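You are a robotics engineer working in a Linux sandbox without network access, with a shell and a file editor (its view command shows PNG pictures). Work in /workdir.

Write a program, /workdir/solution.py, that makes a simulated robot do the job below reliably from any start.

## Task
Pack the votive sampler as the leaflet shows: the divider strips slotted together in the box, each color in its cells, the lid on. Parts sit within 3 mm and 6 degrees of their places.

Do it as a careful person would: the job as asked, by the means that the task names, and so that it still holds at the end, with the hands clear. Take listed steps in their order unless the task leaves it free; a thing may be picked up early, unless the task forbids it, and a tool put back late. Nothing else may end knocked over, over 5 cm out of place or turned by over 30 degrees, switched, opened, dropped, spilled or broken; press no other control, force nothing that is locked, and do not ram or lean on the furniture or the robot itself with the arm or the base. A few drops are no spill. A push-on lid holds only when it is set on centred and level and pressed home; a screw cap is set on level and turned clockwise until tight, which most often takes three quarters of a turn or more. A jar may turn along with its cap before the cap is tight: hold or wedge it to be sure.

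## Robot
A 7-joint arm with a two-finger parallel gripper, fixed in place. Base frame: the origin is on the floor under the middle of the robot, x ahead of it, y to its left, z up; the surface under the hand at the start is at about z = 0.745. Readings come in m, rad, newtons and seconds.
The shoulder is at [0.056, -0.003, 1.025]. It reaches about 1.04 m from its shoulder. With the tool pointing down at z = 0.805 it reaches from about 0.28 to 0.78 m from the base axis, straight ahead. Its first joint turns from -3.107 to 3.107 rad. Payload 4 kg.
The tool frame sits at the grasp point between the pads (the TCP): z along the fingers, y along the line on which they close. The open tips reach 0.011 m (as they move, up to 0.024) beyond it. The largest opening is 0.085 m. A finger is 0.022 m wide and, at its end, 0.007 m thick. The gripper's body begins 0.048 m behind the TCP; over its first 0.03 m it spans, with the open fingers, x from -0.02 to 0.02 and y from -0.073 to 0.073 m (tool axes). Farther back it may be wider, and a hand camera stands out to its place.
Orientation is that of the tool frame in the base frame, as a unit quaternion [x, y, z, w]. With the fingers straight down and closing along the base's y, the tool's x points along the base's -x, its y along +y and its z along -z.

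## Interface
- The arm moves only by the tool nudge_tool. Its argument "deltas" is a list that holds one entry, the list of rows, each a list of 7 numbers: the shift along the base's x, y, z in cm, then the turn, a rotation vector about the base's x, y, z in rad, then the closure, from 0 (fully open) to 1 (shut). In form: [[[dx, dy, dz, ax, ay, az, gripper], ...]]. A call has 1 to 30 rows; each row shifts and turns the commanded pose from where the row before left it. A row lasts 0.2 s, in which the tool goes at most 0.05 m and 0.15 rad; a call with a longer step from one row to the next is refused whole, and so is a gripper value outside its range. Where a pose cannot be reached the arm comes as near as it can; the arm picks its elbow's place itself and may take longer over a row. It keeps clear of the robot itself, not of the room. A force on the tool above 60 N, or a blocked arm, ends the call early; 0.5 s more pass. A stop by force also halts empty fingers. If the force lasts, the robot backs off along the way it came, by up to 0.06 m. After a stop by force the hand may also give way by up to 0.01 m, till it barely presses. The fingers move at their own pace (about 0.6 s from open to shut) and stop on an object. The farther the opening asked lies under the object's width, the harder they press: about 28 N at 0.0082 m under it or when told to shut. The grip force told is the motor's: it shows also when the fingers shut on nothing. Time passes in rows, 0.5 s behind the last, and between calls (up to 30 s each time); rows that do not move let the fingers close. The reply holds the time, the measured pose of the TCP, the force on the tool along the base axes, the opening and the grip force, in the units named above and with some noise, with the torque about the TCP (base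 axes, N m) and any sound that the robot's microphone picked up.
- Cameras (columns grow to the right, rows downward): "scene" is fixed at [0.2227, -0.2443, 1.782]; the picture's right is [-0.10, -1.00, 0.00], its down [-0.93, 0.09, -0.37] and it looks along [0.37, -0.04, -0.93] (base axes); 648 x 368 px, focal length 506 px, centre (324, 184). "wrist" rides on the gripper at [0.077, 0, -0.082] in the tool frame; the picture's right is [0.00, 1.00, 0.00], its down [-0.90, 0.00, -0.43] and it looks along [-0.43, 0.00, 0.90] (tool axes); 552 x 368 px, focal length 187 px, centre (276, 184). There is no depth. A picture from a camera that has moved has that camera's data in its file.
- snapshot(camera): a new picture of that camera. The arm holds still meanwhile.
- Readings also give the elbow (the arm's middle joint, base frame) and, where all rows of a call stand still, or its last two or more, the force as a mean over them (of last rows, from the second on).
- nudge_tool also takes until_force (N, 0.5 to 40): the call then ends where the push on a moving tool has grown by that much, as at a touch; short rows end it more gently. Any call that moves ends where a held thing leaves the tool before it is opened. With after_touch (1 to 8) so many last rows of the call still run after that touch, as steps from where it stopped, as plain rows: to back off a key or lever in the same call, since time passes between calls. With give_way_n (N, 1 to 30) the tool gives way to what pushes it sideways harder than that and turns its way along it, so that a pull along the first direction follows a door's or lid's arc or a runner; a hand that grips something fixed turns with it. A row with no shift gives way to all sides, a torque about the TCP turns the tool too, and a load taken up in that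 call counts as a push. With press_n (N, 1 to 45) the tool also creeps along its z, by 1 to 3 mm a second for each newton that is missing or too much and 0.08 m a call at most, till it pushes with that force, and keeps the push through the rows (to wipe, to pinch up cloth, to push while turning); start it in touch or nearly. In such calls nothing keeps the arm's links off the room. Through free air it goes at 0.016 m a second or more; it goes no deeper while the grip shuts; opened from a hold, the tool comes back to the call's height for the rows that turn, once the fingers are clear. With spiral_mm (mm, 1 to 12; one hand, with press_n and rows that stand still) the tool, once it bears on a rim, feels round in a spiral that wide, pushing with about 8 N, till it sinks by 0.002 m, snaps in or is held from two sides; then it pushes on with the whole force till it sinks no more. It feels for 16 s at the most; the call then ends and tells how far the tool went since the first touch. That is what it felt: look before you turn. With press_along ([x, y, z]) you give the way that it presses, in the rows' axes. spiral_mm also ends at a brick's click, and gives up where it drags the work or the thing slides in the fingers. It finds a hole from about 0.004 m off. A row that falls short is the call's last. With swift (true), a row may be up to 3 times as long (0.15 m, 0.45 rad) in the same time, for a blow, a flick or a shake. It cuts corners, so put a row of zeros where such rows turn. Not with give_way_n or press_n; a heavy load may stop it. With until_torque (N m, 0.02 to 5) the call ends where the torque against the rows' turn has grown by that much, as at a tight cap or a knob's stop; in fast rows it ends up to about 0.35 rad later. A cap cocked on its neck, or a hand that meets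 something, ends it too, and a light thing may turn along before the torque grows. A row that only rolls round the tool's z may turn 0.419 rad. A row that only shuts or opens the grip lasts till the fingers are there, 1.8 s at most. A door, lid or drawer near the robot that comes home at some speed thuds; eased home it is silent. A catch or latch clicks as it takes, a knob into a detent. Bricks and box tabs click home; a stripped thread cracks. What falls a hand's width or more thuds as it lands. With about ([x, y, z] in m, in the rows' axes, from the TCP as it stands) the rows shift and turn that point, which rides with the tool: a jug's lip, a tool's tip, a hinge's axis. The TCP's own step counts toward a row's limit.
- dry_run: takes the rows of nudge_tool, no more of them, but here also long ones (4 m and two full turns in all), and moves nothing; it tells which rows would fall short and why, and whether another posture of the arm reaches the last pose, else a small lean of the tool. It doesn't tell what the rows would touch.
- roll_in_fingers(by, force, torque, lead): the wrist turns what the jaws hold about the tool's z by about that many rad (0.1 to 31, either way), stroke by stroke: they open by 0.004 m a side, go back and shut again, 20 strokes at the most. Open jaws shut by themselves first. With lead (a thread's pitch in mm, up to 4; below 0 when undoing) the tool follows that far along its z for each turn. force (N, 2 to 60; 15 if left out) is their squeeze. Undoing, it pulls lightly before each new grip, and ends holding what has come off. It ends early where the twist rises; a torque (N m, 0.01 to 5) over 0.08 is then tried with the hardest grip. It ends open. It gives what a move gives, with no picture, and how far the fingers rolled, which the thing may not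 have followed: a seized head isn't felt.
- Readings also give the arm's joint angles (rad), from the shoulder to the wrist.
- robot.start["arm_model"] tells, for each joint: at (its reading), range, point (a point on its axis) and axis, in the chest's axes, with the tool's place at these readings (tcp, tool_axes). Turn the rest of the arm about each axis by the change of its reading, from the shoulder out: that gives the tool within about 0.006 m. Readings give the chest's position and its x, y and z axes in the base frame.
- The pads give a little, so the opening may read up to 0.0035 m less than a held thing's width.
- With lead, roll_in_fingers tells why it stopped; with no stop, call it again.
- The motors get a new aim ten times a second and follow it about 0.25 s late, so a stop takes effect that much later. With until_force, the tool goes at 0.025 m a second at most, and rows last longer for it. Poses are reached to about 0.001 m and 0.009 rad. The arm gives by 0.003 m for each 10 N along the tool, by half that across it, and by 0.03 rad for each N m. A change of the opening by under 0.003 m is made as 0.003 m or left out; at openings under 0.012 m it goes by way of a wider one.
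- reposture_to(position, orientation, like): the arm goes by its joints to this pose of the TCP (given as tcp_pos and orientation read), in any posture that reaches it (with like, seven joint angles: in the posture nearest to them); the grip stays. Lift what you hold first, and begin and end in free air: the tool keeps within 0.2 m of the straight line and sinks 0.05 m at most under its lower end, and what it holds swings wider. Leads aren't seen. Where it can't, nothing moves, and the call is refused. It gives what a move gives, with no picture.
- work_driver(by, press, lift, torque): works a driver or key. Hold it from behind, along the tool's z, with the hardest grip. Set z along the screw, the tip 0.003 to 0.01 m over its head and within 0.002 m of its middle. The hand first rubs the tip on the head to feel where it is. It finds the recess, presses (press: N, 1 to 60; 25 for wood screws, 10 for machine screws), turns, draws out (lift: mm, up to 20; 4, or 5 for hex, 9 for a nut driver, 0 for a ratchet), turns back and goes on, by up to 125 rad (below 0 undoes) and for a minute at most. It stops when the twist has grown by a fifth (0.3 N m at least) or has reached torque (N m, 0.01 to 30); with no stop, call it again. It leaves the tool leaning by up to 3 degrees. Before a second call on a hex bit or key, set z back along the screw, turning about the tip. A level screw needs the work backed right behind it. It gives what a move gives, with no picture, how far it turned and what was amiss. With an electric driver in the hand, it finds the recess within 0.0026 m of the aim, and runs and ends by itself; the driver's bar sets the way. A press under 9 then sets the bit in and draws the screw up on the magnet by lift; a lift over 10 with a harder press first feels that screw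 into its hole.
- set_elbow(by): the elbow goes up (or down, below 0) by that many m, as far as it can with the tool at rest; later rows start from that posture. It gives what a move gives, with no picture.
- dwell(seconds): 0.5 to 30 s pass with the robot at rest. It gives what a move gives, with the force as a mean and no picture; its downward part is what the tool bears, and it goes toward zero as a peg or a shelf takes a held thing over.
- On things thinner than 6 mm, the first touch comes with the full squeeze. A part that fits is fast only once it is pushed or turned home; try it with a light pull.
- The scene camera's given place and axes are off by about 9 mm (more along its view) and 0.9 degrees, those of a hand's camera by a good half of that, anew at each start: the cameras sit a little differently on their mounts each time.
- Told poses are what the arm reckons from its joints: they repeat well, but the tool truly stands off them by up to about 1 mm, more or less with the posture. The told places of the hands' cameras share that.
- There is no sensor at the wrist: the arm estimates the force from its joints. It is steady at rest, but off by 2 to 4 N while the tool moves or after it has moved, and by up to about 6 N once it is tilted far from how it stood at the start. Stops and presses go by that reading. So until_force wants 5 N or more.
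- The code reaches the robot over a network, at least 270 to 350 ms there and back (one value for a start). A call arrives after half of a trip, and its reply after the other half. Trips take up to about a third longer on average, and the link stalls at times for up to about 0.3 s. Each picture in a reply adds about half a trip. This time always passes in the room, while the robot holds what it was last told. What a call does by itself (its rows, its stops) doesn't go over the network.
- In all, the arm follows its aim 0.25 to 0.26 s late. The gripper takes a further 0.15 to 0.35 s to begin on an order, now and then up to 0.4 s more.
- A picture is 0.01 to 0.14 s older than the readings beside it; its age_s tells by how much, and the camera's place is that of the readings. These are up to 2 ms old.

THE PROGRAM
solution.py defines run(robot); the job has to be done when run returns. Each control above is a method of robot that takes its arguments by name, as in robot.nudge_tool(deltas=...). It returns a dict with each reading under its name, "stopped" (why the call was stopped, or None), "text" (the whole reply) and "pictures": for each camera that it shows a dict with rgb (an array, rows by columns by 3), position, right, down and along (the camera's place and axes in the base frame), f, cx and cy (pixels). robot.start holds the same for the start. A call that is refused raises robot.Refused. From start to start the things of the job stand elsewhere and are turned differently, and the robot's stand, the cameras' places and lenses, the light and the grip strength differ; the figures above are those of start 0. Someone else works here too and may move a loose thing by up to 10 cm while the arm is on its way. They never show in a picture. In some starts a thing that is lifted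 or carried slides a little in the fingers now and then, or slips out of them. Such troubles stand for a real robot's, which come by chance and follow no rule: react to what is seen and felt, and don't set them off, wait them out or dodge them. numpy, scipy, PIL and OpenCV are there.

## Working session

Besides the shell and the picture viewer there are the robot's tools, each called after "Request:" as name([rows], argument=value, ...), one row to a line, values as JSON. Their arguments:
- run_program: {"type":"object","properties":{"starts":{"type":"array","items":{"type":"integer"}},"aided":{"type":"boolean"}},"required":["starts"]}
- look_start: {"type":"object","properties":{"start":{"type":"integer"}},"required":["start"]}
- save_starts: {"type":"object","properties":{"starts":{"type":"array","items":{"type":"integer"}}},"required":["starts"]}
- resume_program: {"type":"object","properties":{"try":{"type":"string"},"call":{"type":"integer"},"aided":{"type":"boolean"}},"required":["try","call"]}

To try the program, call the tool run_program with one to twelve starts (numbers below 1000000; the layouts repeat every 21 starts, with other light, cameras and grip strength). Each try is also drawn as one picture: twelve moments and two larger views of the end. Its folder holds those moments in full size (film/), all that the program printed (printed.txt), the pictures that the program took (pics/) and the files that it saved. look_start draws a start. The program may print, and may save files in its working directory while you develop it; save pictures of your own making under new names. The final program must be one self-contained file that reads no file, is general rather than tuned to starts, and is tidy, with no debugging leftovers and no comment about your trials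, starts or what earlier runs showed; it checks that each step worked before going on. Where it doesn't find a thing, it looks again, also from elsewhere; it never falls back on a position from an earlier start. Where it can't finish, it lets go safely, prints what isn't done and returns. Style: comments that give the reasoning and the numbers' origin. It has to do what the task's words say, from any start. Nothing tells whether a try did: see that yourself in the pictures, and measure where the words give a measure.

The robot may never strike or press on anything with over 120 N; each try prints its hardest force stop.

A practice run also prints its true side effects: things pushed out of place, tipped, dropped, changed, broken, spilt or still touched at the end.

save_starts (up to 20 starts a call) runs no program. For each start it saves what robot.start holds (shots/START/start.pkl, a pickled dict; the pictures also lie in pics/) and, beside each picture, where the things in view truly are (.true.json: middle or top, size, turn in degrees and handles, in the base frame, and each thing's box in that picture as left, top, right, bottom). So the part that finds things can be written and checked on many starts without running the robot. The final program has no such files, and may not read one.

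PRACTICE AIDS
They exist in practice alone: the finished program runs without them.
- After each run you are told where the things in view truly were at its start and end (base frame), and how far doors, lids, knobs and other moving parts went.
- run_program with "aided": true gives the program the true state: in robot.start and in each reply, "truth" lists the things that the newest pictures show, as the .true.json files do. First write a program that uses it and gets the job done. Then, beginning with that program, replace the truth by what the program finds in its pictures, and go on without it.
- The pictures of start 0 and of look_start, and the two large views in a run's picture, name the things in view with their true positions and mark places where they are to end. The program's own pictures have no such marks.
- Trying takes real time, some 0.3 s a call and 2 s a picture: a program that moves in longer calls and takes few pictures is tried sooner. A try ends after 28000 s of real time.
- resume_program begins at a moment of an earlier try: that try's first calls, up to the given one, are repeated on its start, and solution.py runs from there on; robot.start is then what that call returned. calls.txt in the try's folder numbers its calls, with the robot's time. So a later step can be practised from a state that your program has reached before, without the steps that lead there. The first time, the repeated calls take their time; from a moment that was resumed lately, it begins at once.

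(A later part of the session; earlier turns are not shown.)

Request:
run_program(starts=[0], aided=true)

```text
start 0: the program ran to its end; ended at 51 s after 41 calls; force stops 0; side effects: none; picture: runs/003_start0/film.png
truly, at the start (base frame, m): brown divider strip middle [0.615, -0.378, 0.768], turned 0.0 degrees; white divider strip middle [0.615, -0.411, 0.768], turned 0.0 degrees; brown divider strip middle [0.615, -0.444, 0.768], turned 0.0 degrees; white divider strip middle [0.615, -0.477, 0.768], turned 0.0 degrees; pink votive middle [0.51, -0.077, 0.779], turned -88.0 degrees; pink votive middle [0.682, -0.128, 0.779], turned -72.0 degrees; pink votive middle [0.614, 0.081, 0.779], turned 1.0 degrees; green votive middle [0.535, 0.073, 0.779], turned -88.0 degrees; green votive middle [0.735, -0.289, 0.779], turned 79.0 degrees; green votive middle [0.708, 0.069, 0.779], turned 71.0 degrees; purple votive middle [0.423, -0.211, 0.77], turned 29.0 degrees; purple votive middle [0.583, -0.096, 0.779], turned 1.0 degrees; purple votive middle [0.644, -0.043, 0.779], turned -166.0 degrees; window lid middle [0.555, -0.608, 0.794], turned 69.0 degrees; sampler box middle [0.58, -0.26, 0.771], turned -90.0 degrees; sampler packing board middle [0.625, -0.26, 0.754], turned -90.0 degrees
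truly, at the end (base frame, m): brown divider strip middle [0.615, -0.378, 0.768], turned 0.0 degrees; white divider strip middle [0.615, -0.411, 0.768], turned 0.0 degrees; brown divider strip middle [0.615, -0.444, 0.768], turned 0.0 degrees; white divider strip middle [0.615, -0.477, 0.768], turned 0.0 degrees; pink votive middle [0.51, -0.077, 0.779], turned -88.0 degrees; pink votive middle [0.682, -0.128, 0.779], turned -72.0 degrees; pink votive middle [0.614, 0.081, 0.779], turned 1.0 degrees; green votive middle [0.535, 0.073, 0.779], turned -88.0 degrees; green votive middle [0.735, -0.289, 0.779], turned 79.0 degrees; green votive middle [0.708, 0.069, 0.779], turned 71.0 degrees; purple votive middle [0.423, -0.211, 0.77], turned 29.0 degrees; purple votive middle [0.583, -0.096, 0.779], turned 1.0 degrees; purple votive middle [0.644, -0.043, 0.779], turned -166.0 degrees; window lid middle [0.555, -0.608, 0.794], turned 69.0 degrees; sampler box middle [0.58, -0.26, 0.771], turned -90.0 degrees; sampler packing board middle [0.625, -0.26, 0.754], turned -90.0 degrees
002]
wrist_force: [-1.5, -0.3, 0.7]
wrist_torque: [0.03, -0.07, -0.19]
finger_gap: 0.0851
gripper_force: 0.1
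joint angles: [-0.463, 0.771, -0.03, 1.014, 0.026, 1.358, -2.707]
elbow: [0.3201, -0.1359, 1.3269]
joints allow a turn about the tool's z of: [0.524, -6.283]
chest position: [0.0002, 0.0002, 1.0249]
chest axes: [[1.0, 0.0, 0.0001], [0.0, 1.0, 0.0], [-0.0001, 0.0, 1.0]]
taken dict_keys(['stopped', 'text', 'taken', 'truth', 'pictures'])
go [ 0.7  -0.26  0.93] err mm [-0.1 -0.9  0.2] rot err [0.0015 0.0007 0.0024] None 4.7 []
go [ 0.8  -0.16  0.97] err mm [ 0.  -0.3  0.4] rot err [-0.003  -0.0022  0.0033] None 7.6 []
go [ 0.775 -0.16   0.9  ] err mm [ 1.   1.  -0.8] rot err [ 0.0054 -0.0022 -0.0048] None 10.0 []
go [ 0.75 -0.16  0.85] err mm [-0.7  0.6 -0.5] rot err [-0.0024 -0.0022  0.0014] None 11.7 []
go [ 0.72 -0.16  0.97] err mm [-0.3 -0.7 -0.4] rot err [-0.0024 -0.0003  0.0014] None 13.8 []
go [ 0.8  -0.26  0.97] err mm [ 0.9  0.3 -0.2] rot err [-0.0005  0.0016  0.0019] None 15.4 []
go [ 0.775 -0.26   0.9  ] err mm [ 0.1 -0.3  1.2] rot err [ 0.0035 -0.0047 -0.0053] None 17.1 []
go [ 0.75 -0.26  0.85] err mm [-0.2  0.3  0. ] rot err [-0.0049 -0.0003  0.0028] None 18.8 []
go [ 0.72 -0.26  0.97] err mm [-0.4 -0.6  0.1] rot err [0.0039 0.006  0.001 ] None 20.9 []
go [ 0.8  -0.36  0.97] err mm [ 0.3 -0.1  0.5] rot err [-0.0004 -0.0022 -0.0063] None 23.4 []
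go [ 0.775 -0.36   0.9  ] err mm [ 0.5  0.2 -1.1] rot err [-0.001  -0.0022  0.0039] None 25.8 []
go [ 0.75 -0.36  0.85] err mm [-0.4 -0.3  0. ] rot err [-0.001  -0.0028  0.0039] None 27.7 []
go [ 0.72 -0.36  0.97] err mm [-0.2  0.6  0.3] rot err [ 0.003  -0.0003 -0.0033] None 29.9 []
go [ 0.6  -0.26  0.9 ] err mm [-0.3 -0.4  0.3] rot err [-0.006  0.004 -0.002] None 31.7 []
go [ 0.63 -0.26  0.83] err mm [1.3 0.  0. ] rot err [0.004 0.004 0.   ] None 32.9 []
go [ 0.6  -0.26  0.83] err mm [-1.3  0.3 -0.9] rot err [-0.004 -0.006  0.002] None 34.6 []
go [ 0.63 -0.43  0.83] err mm [0.2 0.1 0.2] rot err [0.006 0.004 0.004] None 37.0 []
go [ 0.615 -0.4    0.83 ] err mm [  5.8 -12.5   1. ] rot err [0.0014 0.0014 0.6775] None 41.9 []
go [ 0.615 -0.4    0.83 ] err mm [  4.7 -11.3  -0.1] rot err [0.3152 0.1084 0.6398] None 43.4 []
go [ 0.58 -0.27  0.83] err mm [  38.9 -135.9    0.6] rot err [-0.023  -0.0029  0.6301] None 44.8 []
go [ 0.58 -0.27  0.9 ] err mm [-1.3 -0.6  0.2] rot err [0.002 0.    0.004] None 47.5 []
go [ 0.555 -0.608  0.9  ] err mm [  6.7 101.8  -1.1] rot err [ 0.    -0.002 -0.004] None 50.5 []
```

```bash
cd /workdir; ls runs/003_start0 runs/003_start0/pics; cat runs/003_start0/printed.txt | head -60; cat runs/003_start0/calls.txt | cut -c1-200
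```

```text
runs/003_start0:
calls.txt
film
film.png
pics
printed.txt
solution.py

runs/003_start0/pics:
000_scene.json
000_scene.png
000_wrist.json
000_wrist.png
002_wrist.json
002_wrist.png
004_wrist.json
004_wrist.png
007_wrist.json
007_wrist.png
009_wrist.json
009_wrist.png
012_wrist.json
012_wrist.png
016_wrist.json
016_wrist.png
018_wrist.json
018_wrist.png
020_wrist.json
020_wrist.png
024_wrist.json
024_wrist.png
026_wrist.json
026_wrist.png
029_wrist.json
029_wrist.png
034_wrist.json
034_wrist.png
036_wrist.json
036_wrist.png
039_wrist.json
039_wrist.png
041_wrist.json
041_wrist.png
044_wrist.json
044_wrist.png
046_wrist.json
046_wrist.png
050_wrist.json
050_wrist.png
dict_keys(['stopped', 'text', 'time', 'tcp_pos', 'orientation', 'wrist_force', 'wrist_torque', 'finger_gap', 'gripper_force', 'joint angles', 'elbow', 'chest position', 'chest axes', 'truth', 'pictures', 'arm_model'])
go [ 0.6  -0.26  0.95] err mm [-0.1 -0.2  0.4] rot err [-0.002  0.004 -0.002] None 2.5 []
time: 2.5
tcp_pos: [0.5999, -0.2602, 0.9504]
orientation: [0.001, 1.0, -0.001, -0.002]
wrist_force: [-1.5, -0.3, 0.7]
wrist_torque: [0.03, -0.07, -0.19]
finger_gap: 0.0851
gripper_force: 0.1
joint angles: [-0.463, 0.771, -0.03, 1.014, 0.026, 1.358, -2.707]
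elbow: [0.3201, -0.1359, 1.3269]
joints allow a turn about the tool's z of: [0.524, -6.283]
chest position: [0.0002, 0.0002, 1.0249]
chest axes: [[1.0, 0.0, 0.0001], [0.0, 1.0, 0.0], [-0.0001, 0.0, 1.0]]
taken dict_keys(['stopped', 'text', 'taken', 'truth', 'pictures'])
go [ 0.7  -0.26  0.93] err mm [-0.1 -0.9  0.2] rot err [0.0015 0.0007 0.0024] None 4.7 []
go [ 0.8  -0.16  0.97] err mm [ 0.  -0.3  0.4] rot err [-0.003  -0.0022  0.0033] None 7.6 []
go [ 0.775 -0.16   0.9  ] err mm [ 1.   1.  -0.8] rot err [ 0.0054 -0.0022 -0.0048] None 10.0 []
go [ 0.75 -0.16  0.85] err mm [-0.7  0.6 -0.5] rot err [-0.0024 -0.0022  0.0014] None 11.7 []
go [ 0.72 -0.16  0.97] err mm [-0.3 -0.7 -0.4] rot err [-0.0024 -0.0003  0.0014] None 13.8 []
go [ 0.8  -0.26  0.97] err mm [ 0.9  0.3 -0.2] rot err [-0.0005  0.0016  0.0019] None 15.4 []
go [ 0.775 -0.26   0.9  ] err mm [ 0.1 -0.3  1.2] rot err [ 0.0035 -0.0047 -0.0053] None 17.1 []
go [ 0.75 -0.26  0.85] err mm [-0.2  0.3  0. ] rot err [-0.0049 -0.0003  0.0028] None 18.8 []
go [ 0.72 -0.26  0.97] err mm [-0.4 -0.6  0.1] rot err [0.0039 0.006  0.001 ] None 20.9 []
go [ 0.8  -0.36  0.97] err mm [ 0.3 -0.1  0.5] rot err [-0.0004 -0.0022 -0.0063] None 23.4 []
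go [ 0.775 -0.36   0.9  ] err mm [ 0.5  0.2 -1.1] rot err [-0.001  -0.0022  0.0039] None 25.8 []
go [ 0.75 -0.36  0.85] err mm [-0.4 -0.3  0. ] rot err [-0.001  -0.0028  0.0039] None 27.7 []
go [ 0.72 -0.36  0.97] err mm [-0.2  0.6  0.3] rot err [ 0.003  -0.0003 -0.0033] None 29.9 []
go [ 0.6  -0.26  0.9 ] err mm [-0.3 -0.4  0.3] rot err [-0.006  0.004 -0.002] None 31.7 []
go [ 0.63 -0.26  0.83] err mm [1.3 0.  0. ] rot err [0.004 0.004 0.   ] None 32.9 []
go [ 0.6  -0.26  0.83] err mm [-1.3  0.3 -0.9] rot err [-0.004 -0.006  0.002] None 34.6 []
go [ 0.63 -0.43  0.83] err mm [0.2 0.1 0.2] rot err [0.006 0.004 0.004] None 37.0 []
go [ 0.615 -0.4    0.83 ] err mm [  5.8 -12.5   1. ] rot err [0.0014 0.0014 0.6775] None 41.9 []
go [ 0.615 -0.4    0.83 ] err mm [  4.7 -11.3  -0.1] rot err [0.3152 0.1084 0.6398] None 43.4 []
go [ 0.58 -0.27  0.83] err mm [  38.9 -135.9    0.6] rot err [-0.023  -0.0029  0.6301] None 44.8 []
go [ 0.58 -0.27  0.9 ] err mm [-1.3 -0.6  0.2] rot err [0.002 0.    0.004] None 47.5 []
go [ 0.555 -0.608  0.9  ] err mm [  6.7 101.8  -1.1] rot err [ 0.    -0.002 -0.004] None 50.5 []
1 2.5 s nudge_tool
2 2.8 s snapshot
3 4.7 s nudge_tool
4 5.0 s snapshot
5 7.6 s nudge_tool
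6 7.9 s snapshot
7 10.0 s nudge_tool
8 10.3 s snapshot
9 11.7 s nudge_tool
10 12.0 s snapshot
11 13.8 s nudge_tool
12 15.4 s nudge_tool
13 15.7 s snapshot
14 17.1 s nudge_tool
15 17.4 s snapshot
16 18.8 s nudge_tool
17 19.1 s snapshot
18 20.9 s nudge_tool
19 23.4 s nudge_tool
20 23.7 s snapshot
21 25.8 s nudge_tool
22 26.1 s snapshot
23 27.7 s nudge_tool
24 28.0 s snapshot
25 29.9 s nudge_tool
26 31.7 s nudge_tool
27 32.9 s nudge_tool
28 33.2 s snapshot
29 34.6 s nudge_tool
30 34.9 s snapshot
31 37.0 s nudge_tool
32 37.3 s snapshot
33 41.9 s nudge_tool
34 42.2 s snapshot
35 43.4 s nudge_tool
36 43.7 s snapshot
37 44.8 s nudge_tool
38 45.2 s snapshot
39 47.5 s nudge_tool
40 50.5 s nudge_tool
41 50.9 s snapshot
```

View /workdir/runs/003_start0/film.png

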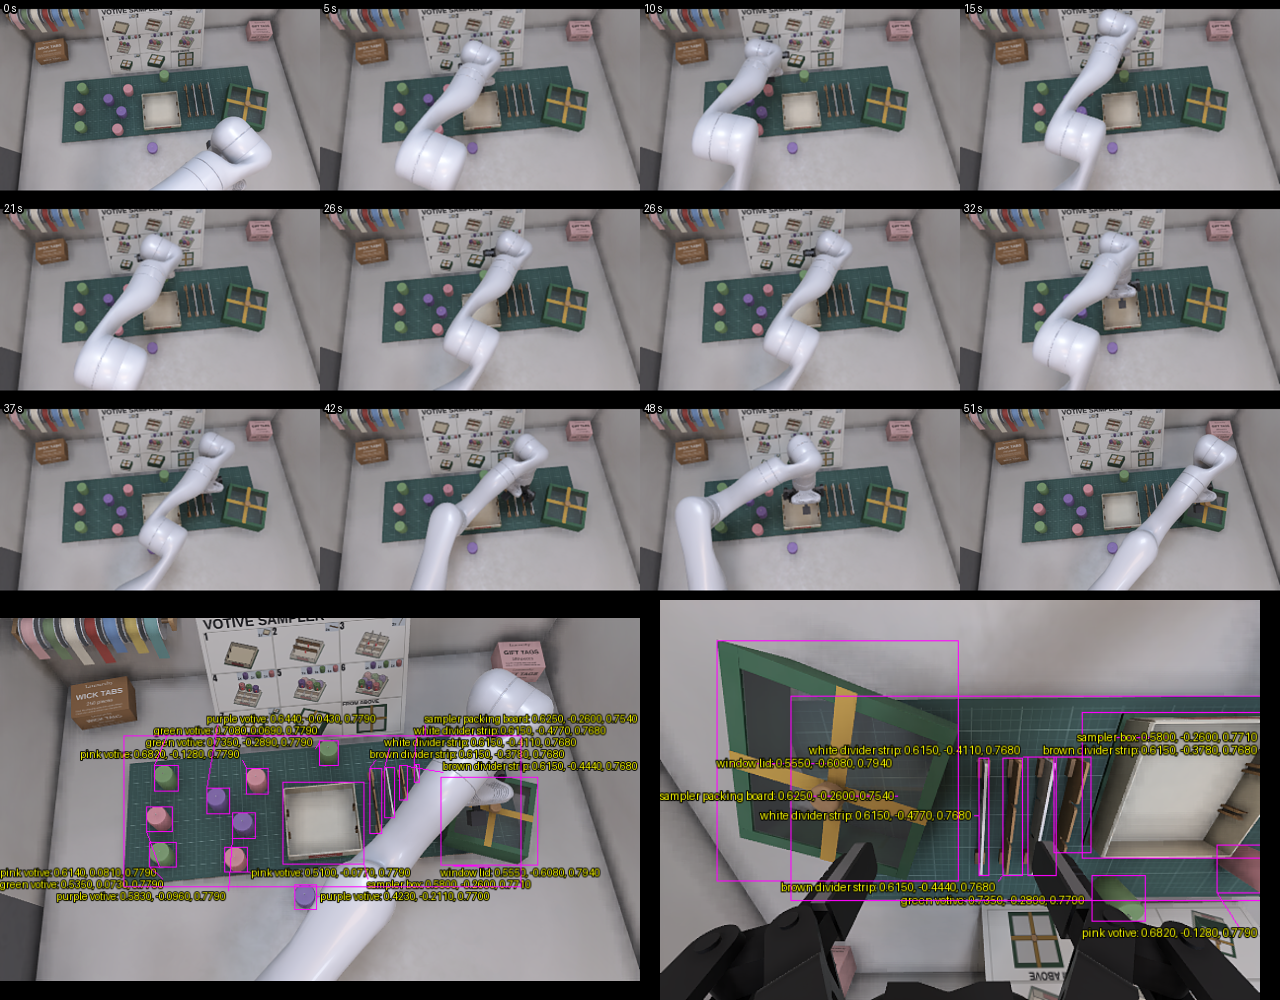

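```bash
cd /workdir; cat > mont.py <<'E'
import sys,cv2,numpy as np,glob
# usage: mont.py out cols scale rot files...
out,cols,sc,rot=sys.argv[1],int(sys.argv[2]),float(sys.argv[3]),int(sys.argv[4])
ims=[]
for f in sys.argv[5:]:
    im=cv2.imread(f)
    if rot: im=im[::-1,::-1].copy()
    im=cv2.resize(im,None,fx=sc,fy=sc,interpolation=cv2.INTER_CUBIC if sc>1 else cv2.INTER_AREA)
    cv2.putText(im,f.split('/')[-1],(5,15),0,0.5,(0,255,255),1)
    ims.append(im)
H=max(i.shape[0] for i in ims);W=max(i.shape[1] for i in ims)
ims=[cv2.copyMakeBorder(i,0,H-i.shape[0],0,W-i.shape[1],0) for i in ims]
while len(ims)%cols: ims.append(np.zeros_like(ims[0]))
cv2.imwrite(out,np.vstack([np.hstack(ims[i:i+cols]) for i in range(0,len(ims),cols)]))
E
P=runs/003_start0/pics; python3 mont.py pics/a.png 3 1 1 $P/{007,016,024,009,018,026,012,020,029}_wrist.png
```

```text
(no output)
```

View /workdir/pics/a.png

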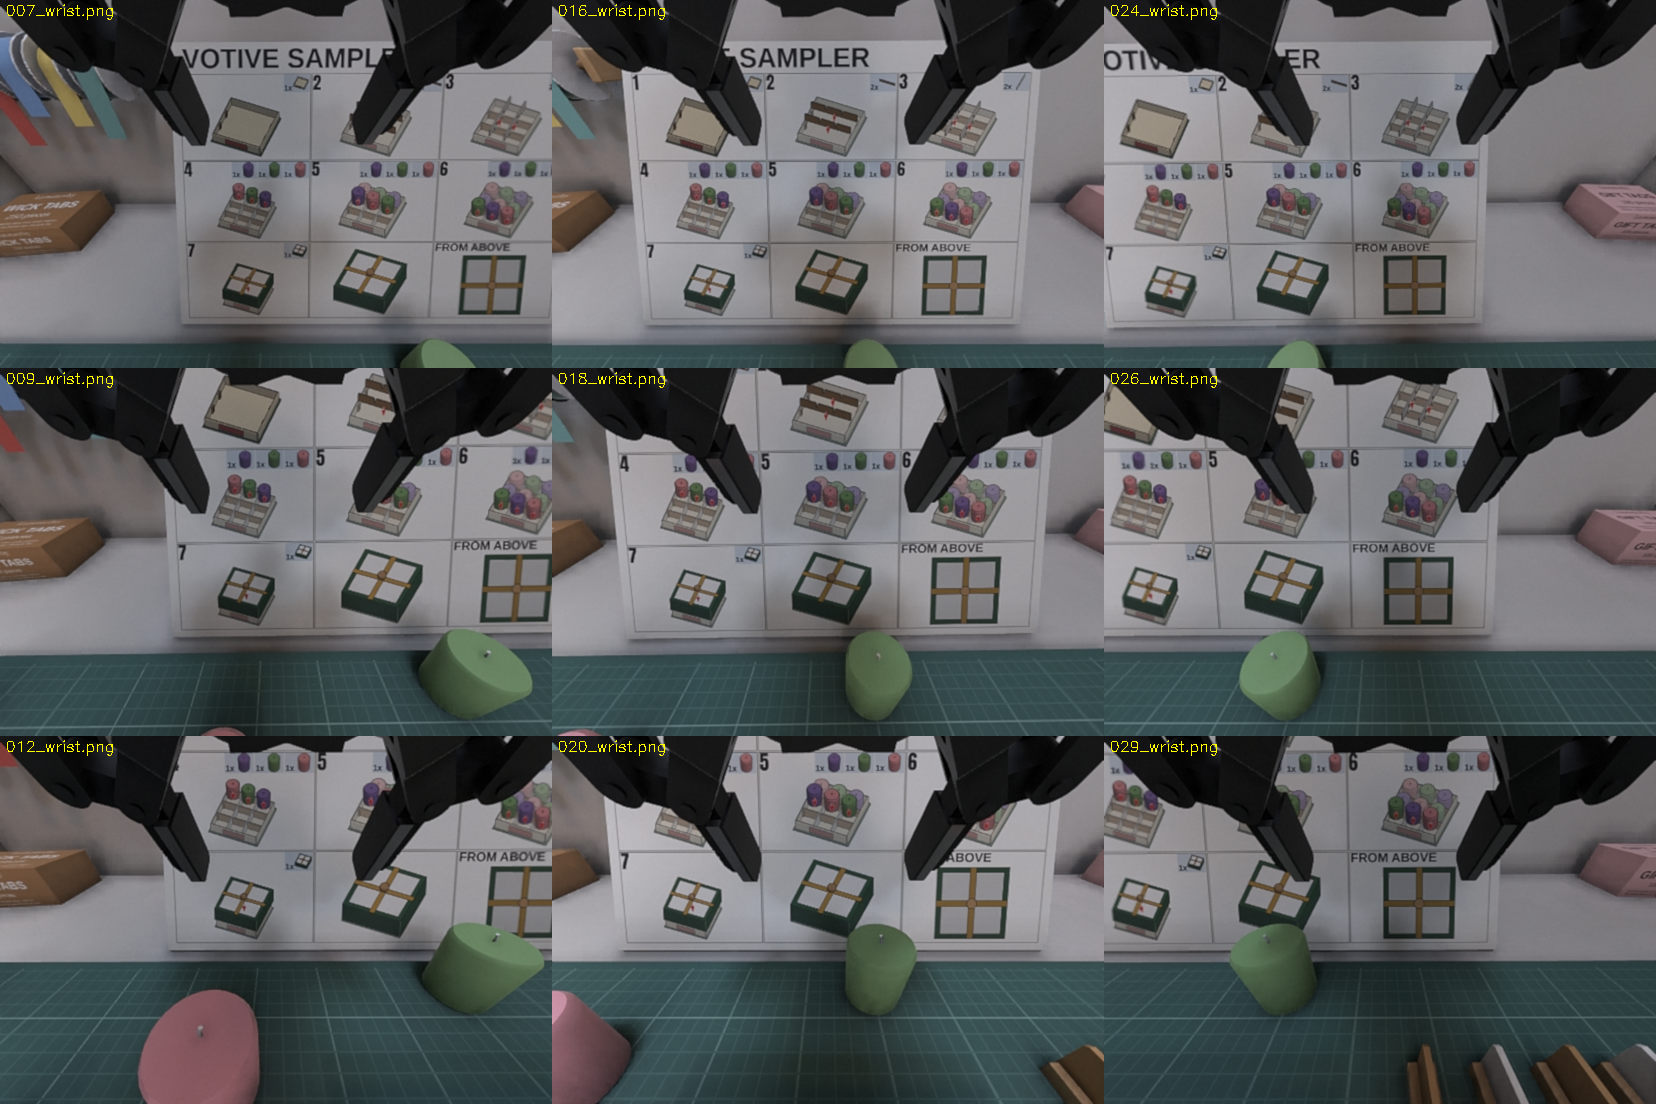

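```bash
cd /workdir; P=runs/003_start0/pics; python3 - <<'E'
import cv2,numpy as np
P='runs/003_start0/pics/'
def crop(f,x0,y0,x1,y1,s=5):
    im=cv2.imread(P+f)[::-1,::-1]
    c=im[y0:y1,x0:x1]
    c=np.clip(c*1.5,0,255).astype(np.uint8)
    return cv2.resize(c,(500,450),interpolation=cv2.INTER_CUBIC)
a=[crop('009_wrist.png',190,0,290,90),crop('018_wrist.png',228,0,328,90),crop('026_wrist.png',268,0,368,90)]
b=[crop('012_wrist.png',195,30,295,120),crop('020_wrist.png',228,30,328,120),crop('029_wrist.png',268,30,368,120)]
cv2.imwrite('pics/a.png',np.vstack([np.hstack(a),np.hstack(b)]))
E
python3 mont.py pics/b.png 2 1.5 1 $P/{034,036,039,041,044,050}_wrist.png
```

```text
(no output)
```

View /workdir/pics/a.png

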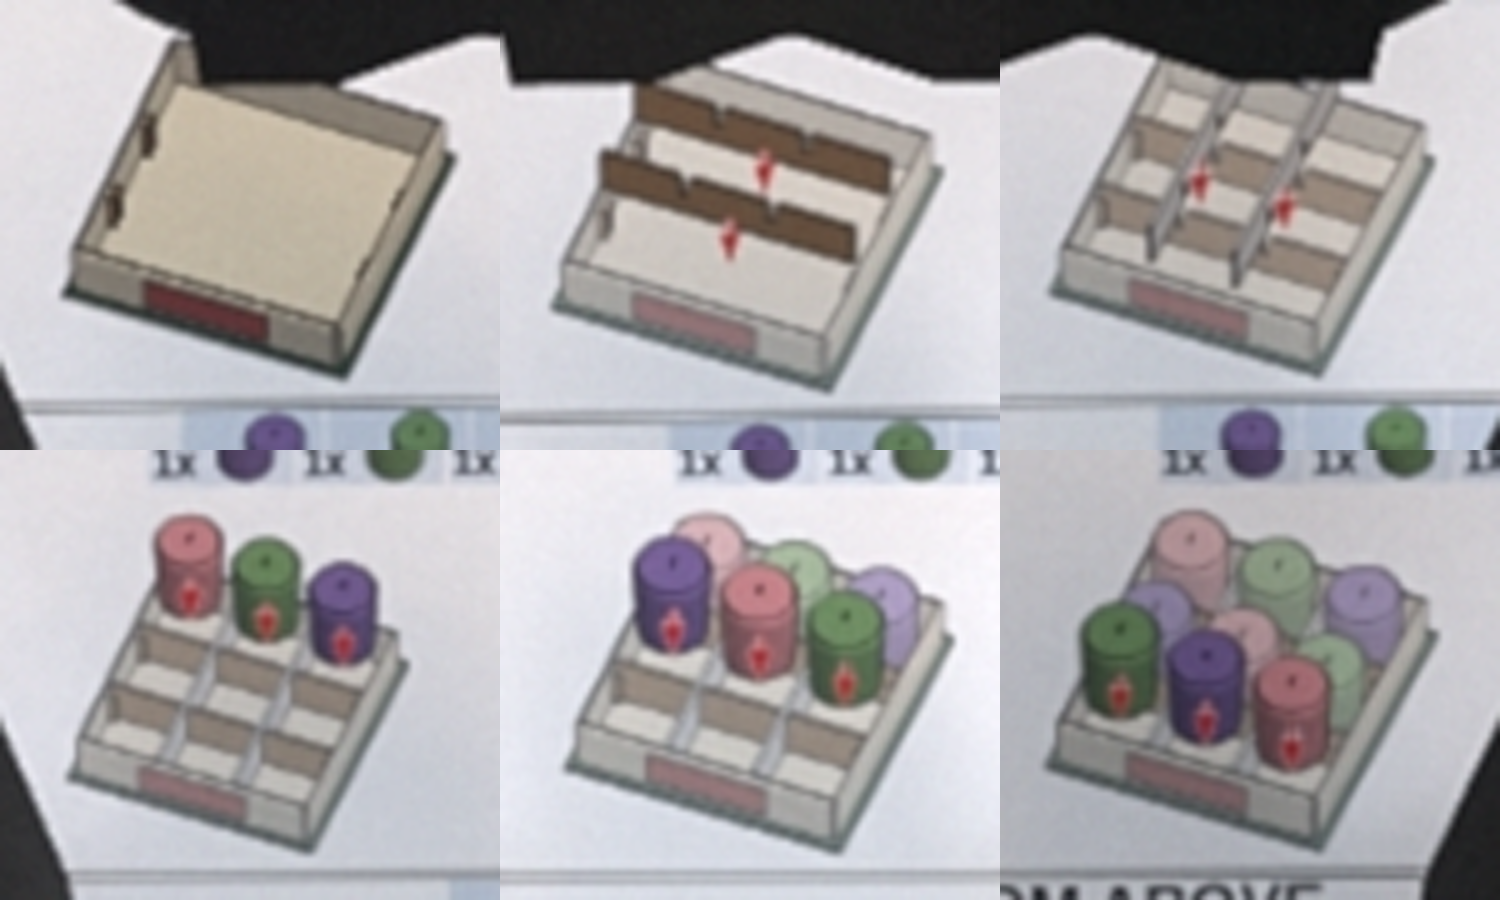

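View /workdir/pics/b.png

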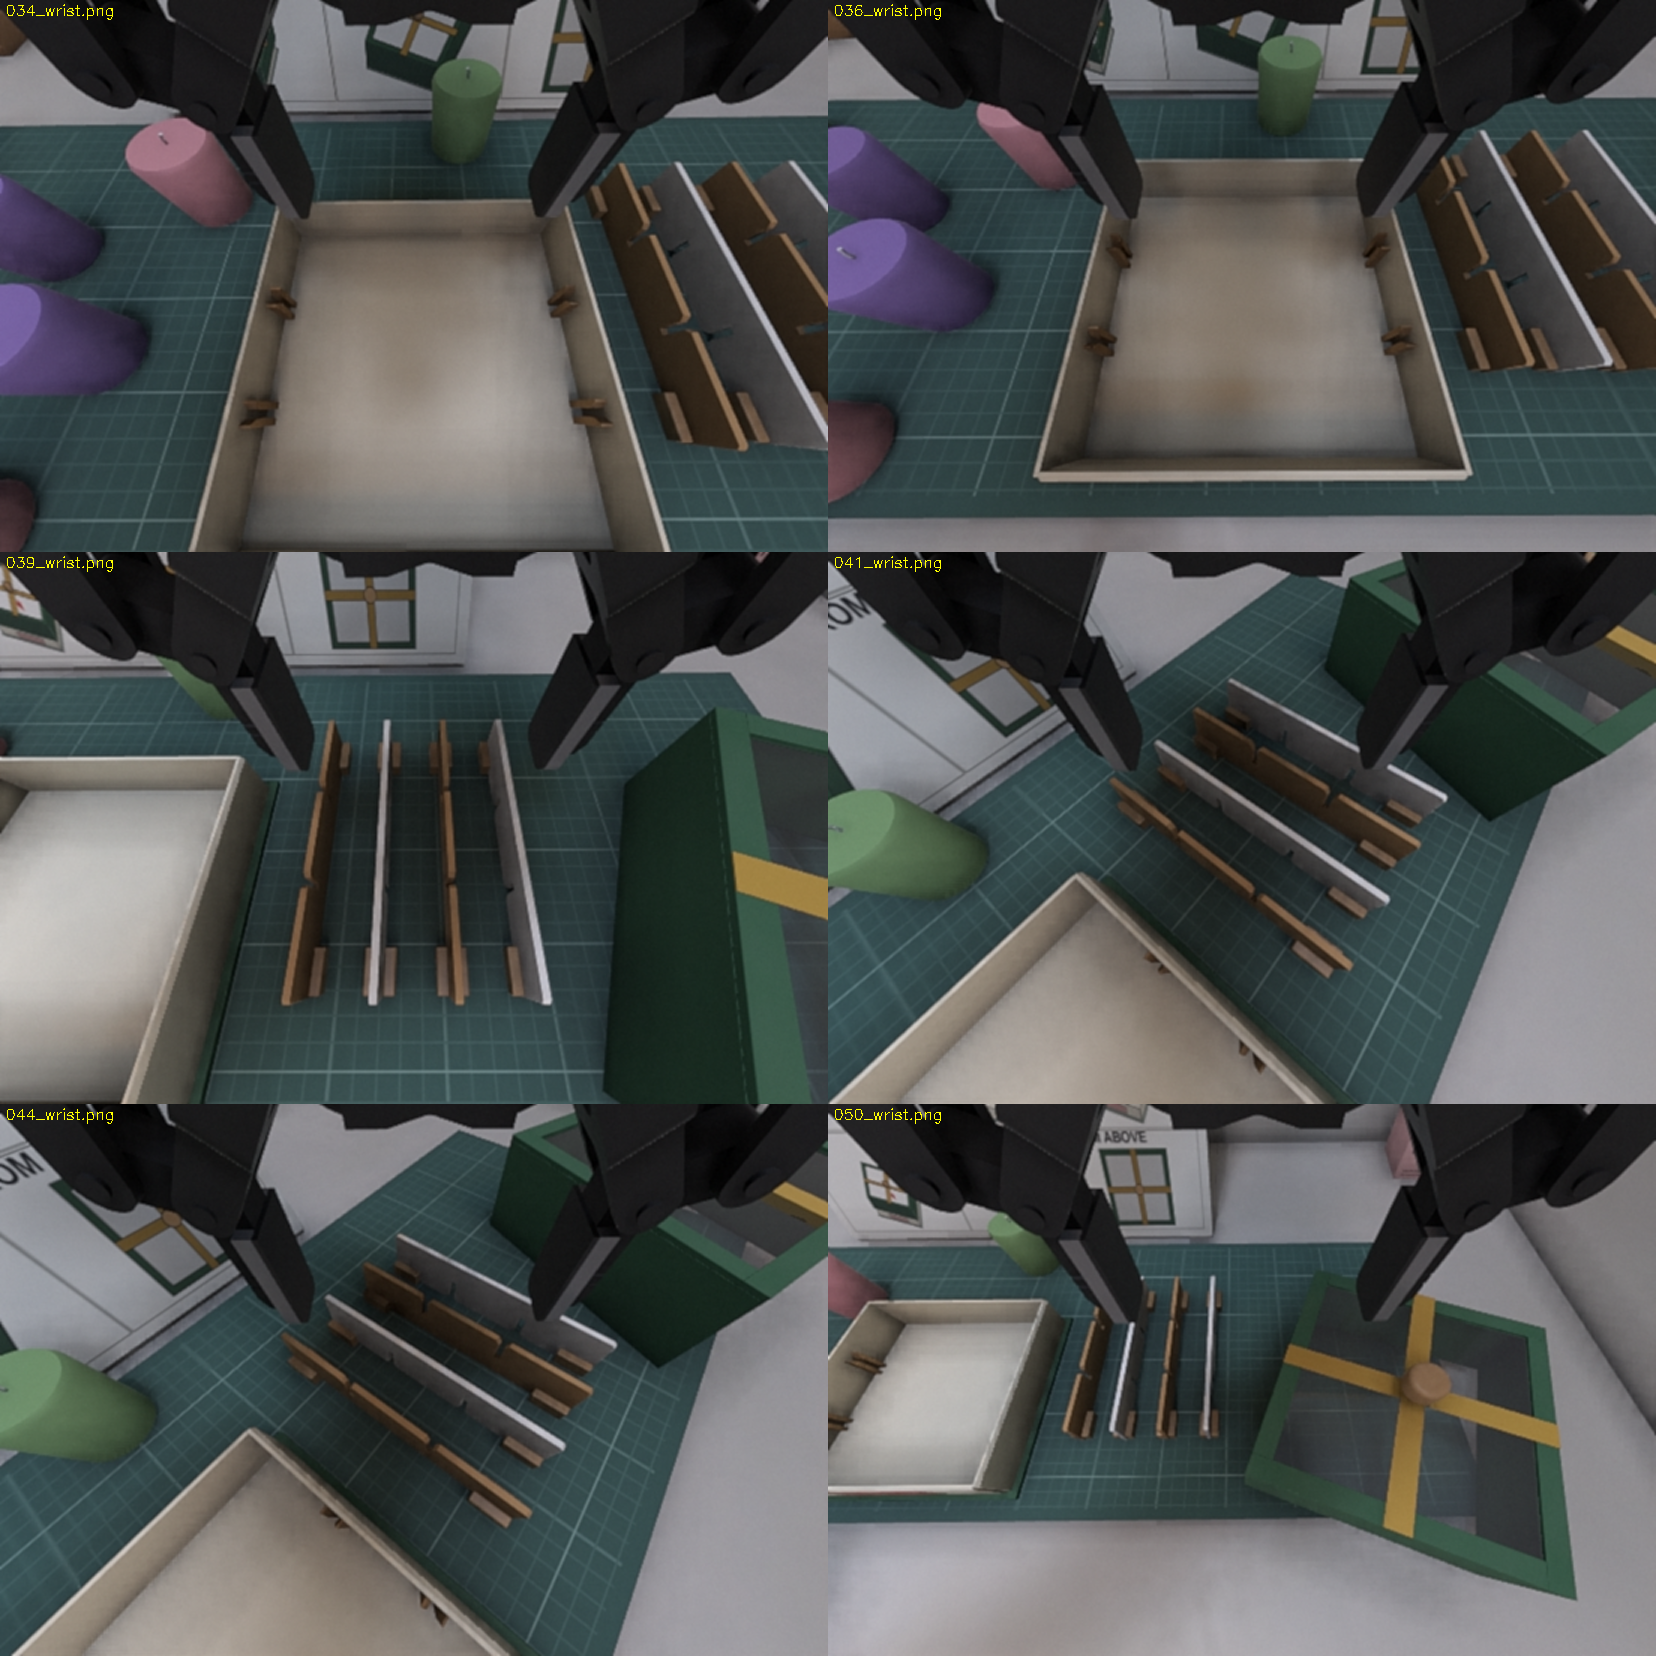

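```bash
cd /workdir; cat > util.py <<'E'
import pickle,json,glob,numpy as np,cv2
def cam_of(f):
    j=json.load(open(f[:-4]+'.json')); j={k:np.array(v) if isinstance(v,list) else v for k,v in j.items()}
    j['rgb']=cv2.imread(f)[:,:,::-1].copy(); return j
def proj(c,P):
    d=np.asarray(P)-c['position']; z=d@c['along']
    return np.stack([c['cx']+c['f']*(d@c['right'])/z,c['cy']+c['f']*(d@c['down'])/z],-1)
def ray(c,u,v):
    return c['along']+c['right']*(u-c['cx'])/c['f']+c['down']*(v-c['cy'])/c['f']
def tri(obs):
    A=np.zeros((3,3));b=np.zeros(3)
    for c,(u,v) in obs:
        r=ray(c,u,v);r/=np.linalg.norm(r);M=np.eye(3)-np.outer(r,r);A+=M;b+=M@c['position']
    return np.linalg.solve(A,b)
def start(s): return pickle.load(open(f'shots/{s}/start.pkl','rb'))
def truth(s):
    seen={}
    for n in('scene','wrist'):
        for x in json.load(open(f'shots/{s}/pics/000_{n}.true.json'))['things']: seen[(x['name'],tuple(x['centre']))]=x
    return list(seen.values())
def boxpos(s):
    b=max((x['centre'] for x in truth(s) if 'brown' in x['name']),key=lambda c:c[1])
    return np.array([b[0]-0.035,b[1]+0.118])
E
python3 - <<'E'
from util import *
P='runs/003_start0/pics/'
c1=cam_of(P+'016_wrist.png');c2=cam_of(P+'007_wrist.png');c3=cam_of(P+'024_wrist.png')
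fl=lambda x,y:(552-x,368-y)
BL=tri([(c1,fl(645-552,325)),(c2,fl(182,324))]);BR=tri([(c1,fl(1017-552,324)),(c3,fl(1479-1104,323))])
TL=tri([(c1,fl(618-552,42)),(c2,fl(172,42))]);TR=tri([(c1,fl(1042-552,41)),(c3,fl(1498-1104,40))])
print(BL,BR,TL,TR)
ims=[]
for s in range(20):
    c=start(s)['pictures']['scene'];o=np.r_[boxpos(s)-[0.58,-0.26],0]
    src=proj(c,np.array([TL,TR,BR,BL])+o).astype(np.float32)
    H=cv2.getPerspectiveTransform(src,np.float32([[0,0],[560,0],[560,440],[0,440]]))
    w=cv2.warpPerspective(c['rgb'],H,(560,440),flags=cv2.INTER_CUBIC)[160:320]
    cv2.putText(w,str(s),(5,20),0,0.7,(255,0,0),2);ims.append(w)
ims.append(ims[0]*0)
cv2.imwrite('pics/a.png',np.vstack([np.hstack(ims[i:i+3]) for i in range(0,21,3)])[:,:,::-1])
for s in range(20):
    b=boxpos(s)
    print(s,b,' '.join(f"{x['name'][:2]}({x['centre'][0]-b[0]:.2f},{x['centre'][1]-b[1]:.2f}){'*' if x['tilt'] else ''}" for x in truth(s) if 'votive' in x['name'] or 'lid' in x['name']), np.round(start(s)['joint angles'],1))
E
```

```text
[ 0.77676902 -0.05410418  0.75101555] [ 0.77657283 -0.46988969  0.75711796] [ 0.91551572 -0.0603915   1.01246972] [ 0.94358781 -0.48678391  1.01544275]
0 [ 0.58 -0.26] pi(-0.07,0.18) pi(0.10,0.13) pi(0.03,0.34) gr(-0.04,0.33) gr(0.16,-0.03) gr(0.13,0.33) pu(-0.16,0.05) pu(0.00,0.16) pu(0.06,0.22) wi(-0.02,-0.35) [-1.   0.4  0.   1.5 -0.   1.3 -2.1]
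1 [ 0.58 -0.11] pi(-0.15,0.34)* pi(0.14,0.07) pi(-0.03,0.33) gr(-0.14,0.06) gr(0.13,-0.02) gr(0.13,0.31) pu(-0.12,0.18) pu(-0.01,0.13) pu(0.11,0.21) wi(0.03,-0.39) [-0.4  0.5  0.4  1.2 -0.2  1.5 -2.3]
2 [ 0.63 -0.16] pi(-0.18,0.12) pi(0.03,0.18) pi(-0.02,0.26) gr(0.04,0.35) gr(0.11,0.14) gr(0.18,0.33) pu(-0.03,0.37) pu(0.15,0.04) pu(0.11,0.21) wi(-0.01,-0.35) [-0.3  0.2  0.4  1.4 -0.1  1.5 -2.4]
3 [ 0.63 -0.21] pi(-0.20,0.22) pi(0.03,0.14) pi(-0.13,0.23) gr(-0.18,-0.02) gr(0.11,0.14) gr(0.09,0.30) pu(-0.03,0.31) pu(0.14,0.20) pu(0.14,0.04) wi(0.03,-0.42) [-0.7  0.3  0.4  1.4 -0.1  1.5 -2.1]
4 [ 0.58 -0.16] pi(-0.19,0.15) pi(0.04,0.21) pi(-0.04,0.23) gr(-0.05,0.33) gr(0.12,0.18) gr(0.14,0.29) pu(-0.04,0.15) pu(0.04,0.14) pu(0.15,0.02) wi(-0.03,-0.39)* [-0.2  0.5  0.6  1.3 -0.2  1.4 -2.4]
5 [ 0.58 -0.11] pi(0.03,0.37) pi(0.09,0.13) pi(-0.06,0.30) gr(-0.12,0.22)* gr(0.02,0.15) gr(0.18,0.34) pu(-0.03,0.22) pu(0.12,0.07) pu(0.13,0.21) wi(-0.03,-0.38)* [-0.6  0.4 -1.1  1.5  0.4  1.4  2.6]
6 [ 0.58 -0.21] pi(-0.15,0.15)* pi(0.04,0.21) pi(0.06,0.36) gr(-0.08,0.36) gr(0.13,0.02) gr(0.14,0.32) pu(-0.03,0.18) pu(0.04,0.14) pu(0.15,0.15) wi(-0.05,-0.34) [-0.6  0.3  0.2  1.6 -0.   1.3 -2.3]
7 [ 0.58 -0.21] pi(-0.04,0.14) pi(0.16,0.12) pi(-0.20,0.14) gr(-0.07,0.34) gr(0.13,-0.04) gr(0.07,0.37) pu(-0.16,0.01) pu(0.05,0.13) pu(0.07,0.21) wi(0.01,-0.36) [-1.1  0.3 -0.   1.6  0.   1.2 -2.1]
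8 [0.58 0.09] pi(-0.03,0.19) pi(0.15,-0.05) pi(-0.19,0.31) gr(-0.04,0.35) gr(0.06,0.15) gr(0.08,0.38) pu(0.01,0.28) pu(0.14,0.04) pu(0.11,0.21) wi(0.03,-0.43)* [-0.4  0.4 -1.1  1.5  0.4  1.4  2.4]
9 [ 0.58 -0.11] pi(-0.08,0.19) pi(0.16,0.08) pi(0.05,0.38) gr(-0.15,0.30)* gr(0.12,-0.05) gr(0.23,0.29)* pu(-0.17,0.01) pu(0.13,0.22) pu(0.04,0.21) wi(0.00,-0.39) [-0.5  0.3  0.4  1.4 -0.1  1.4 -2.3]
10 [ 0.63 -0.16] pi(-0.22,0.14) pi(0.12,-0.02) pi(-0.14,0.28)* gr(-0.03,0.18) gr(0.16,0.08) gr(0.10,0.38) pu(0.03,0.34) pu(0.04,0.18) pu(0.11,0.21) wi(-0.02,-0.37) [ 0.2  0.4 -0.5  1.4  0.2  1.4  2.4]
11 [ 0.58 -0.11] pi(-0.09,0.13) pi(0.01,0.22) pi(0.01,0.34) gr(-0.14,0.21) gr(0.15,0.06) gr(0.17,0.32) pu(-0.06,0.35) pu(0.16,0.14) pu(0.09,0.20) wi(-0.03,-0.40)* [-0.5  0.5  0.3  1.2 -0.1  1.5 -2.3]
12 [ 0.58 -0.26] pi(-0.04,0.30) pi(0.08,0.21) pi(-0.12,0.35)* gr(0.05,0.35) gr(0.15,-0.05) gr(0.18,0.31) pu(-0.20,0.27) pu(0.04,0.14) pu(0.15,0.15) wi(0.02,-0.36) [-0.6  0.4  0.4  1.4 -0.1  1.4 -2.2]
13 [ 0.63 -0.16] pi(0.03,0.28) pi(0.04,0.21) pi(-0.19,0.32) gr(-0.15,0.21)* gr(0.16,0.08) gr(0.07,0.38) pu(-0.16,0.00) pu(0.16,-0.02) pu(0.16,0.20) wi(0.01,-0.42)* [-0.6  0.5  0.3  1.2 -0.1  1.5 -2.3]
14 [ 0.58 -0.11] pi(-0.12,0.18) pi(0.15,0.05) pi(0.03,0.26) gr(-0.05,0.26) gr(0.11,0.14) gr(0.24,0.32)* pu(0.03,0.36) pu(0.04,0.15) pu(0.11,0.21) wi(0.01,-0.38) [ 0.   0.5 -0.7  1.4  0.3  1.4  2.5]
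15 [ 0.63 -0.11] pi(0.03,0.35) pi(0.01,0.19) pi(-0.06,0.38) gr(-0.07,0.20) gr(0.15,-0.03) gr(0.14,0.29) pu(-0.26,0.25) pu(0.04,0.14) pu(0.11,0.21) wi(-0.01,-0.42) [-0.6  0.4 -1.1  1.5  0.4  1.5  2.6]
16 [ 0.63 -0.16] pi(-0.08,-0.14) pi(0.12,0.15) pi(0.01,0.38) gr(-0.20,0.06) gr(0.12,0.06) gr(0.23,0.34)* pu(-0.07,0.20) pu(0.04,0.14) pu(0.05,0.21) wi(0.05,-0.41) [-0.3  0.4 -1.1  1.4  0.4  1.5  2.4]
17 [ 0.58 -0.16] pi(-0.14,0.25) pi(0.09,0.20) pi(-0.01,0.30) gr(0.07,0.26) gr(0.13,0.02) gr(0.12,0.34) pu(-0.24,0.21) pu(0.04,0.14) pu(0.15,0.20) wi(0.03,-0.40) [-0.9  0.4  0.   1.5 -0.   1.3 -2.2]
18 [ 0.63 -0.06] pi(0.07,0.26) pi(0.13,0.11) pi(0.03,0.37) gr(-0.18,0.10) gr(0.16,-0.09) gr(0.18,0.27) pu(-0.07,0.34) pu(0.15,0.00) pu(0.04,0.15) wi(0.06,-0.40) [ 0.6  0.4 -0.2  1.5  0.1  1.3  2.4]
19 [ 0.63 -0.16] pi(-0.16,0.23) pi(0.05,0.22) pi(0.05,0.36) gr(-0.07,0.19) gr(0.16,0.10) gr(0.13,0.30) pu(-0.03,0.33) pu(0.04,0.14) pu(0.16,0.22) wi(0.06,-0.38) [-0.9  0.3  0.   1.6 -0.   1.2 -2.2]
```

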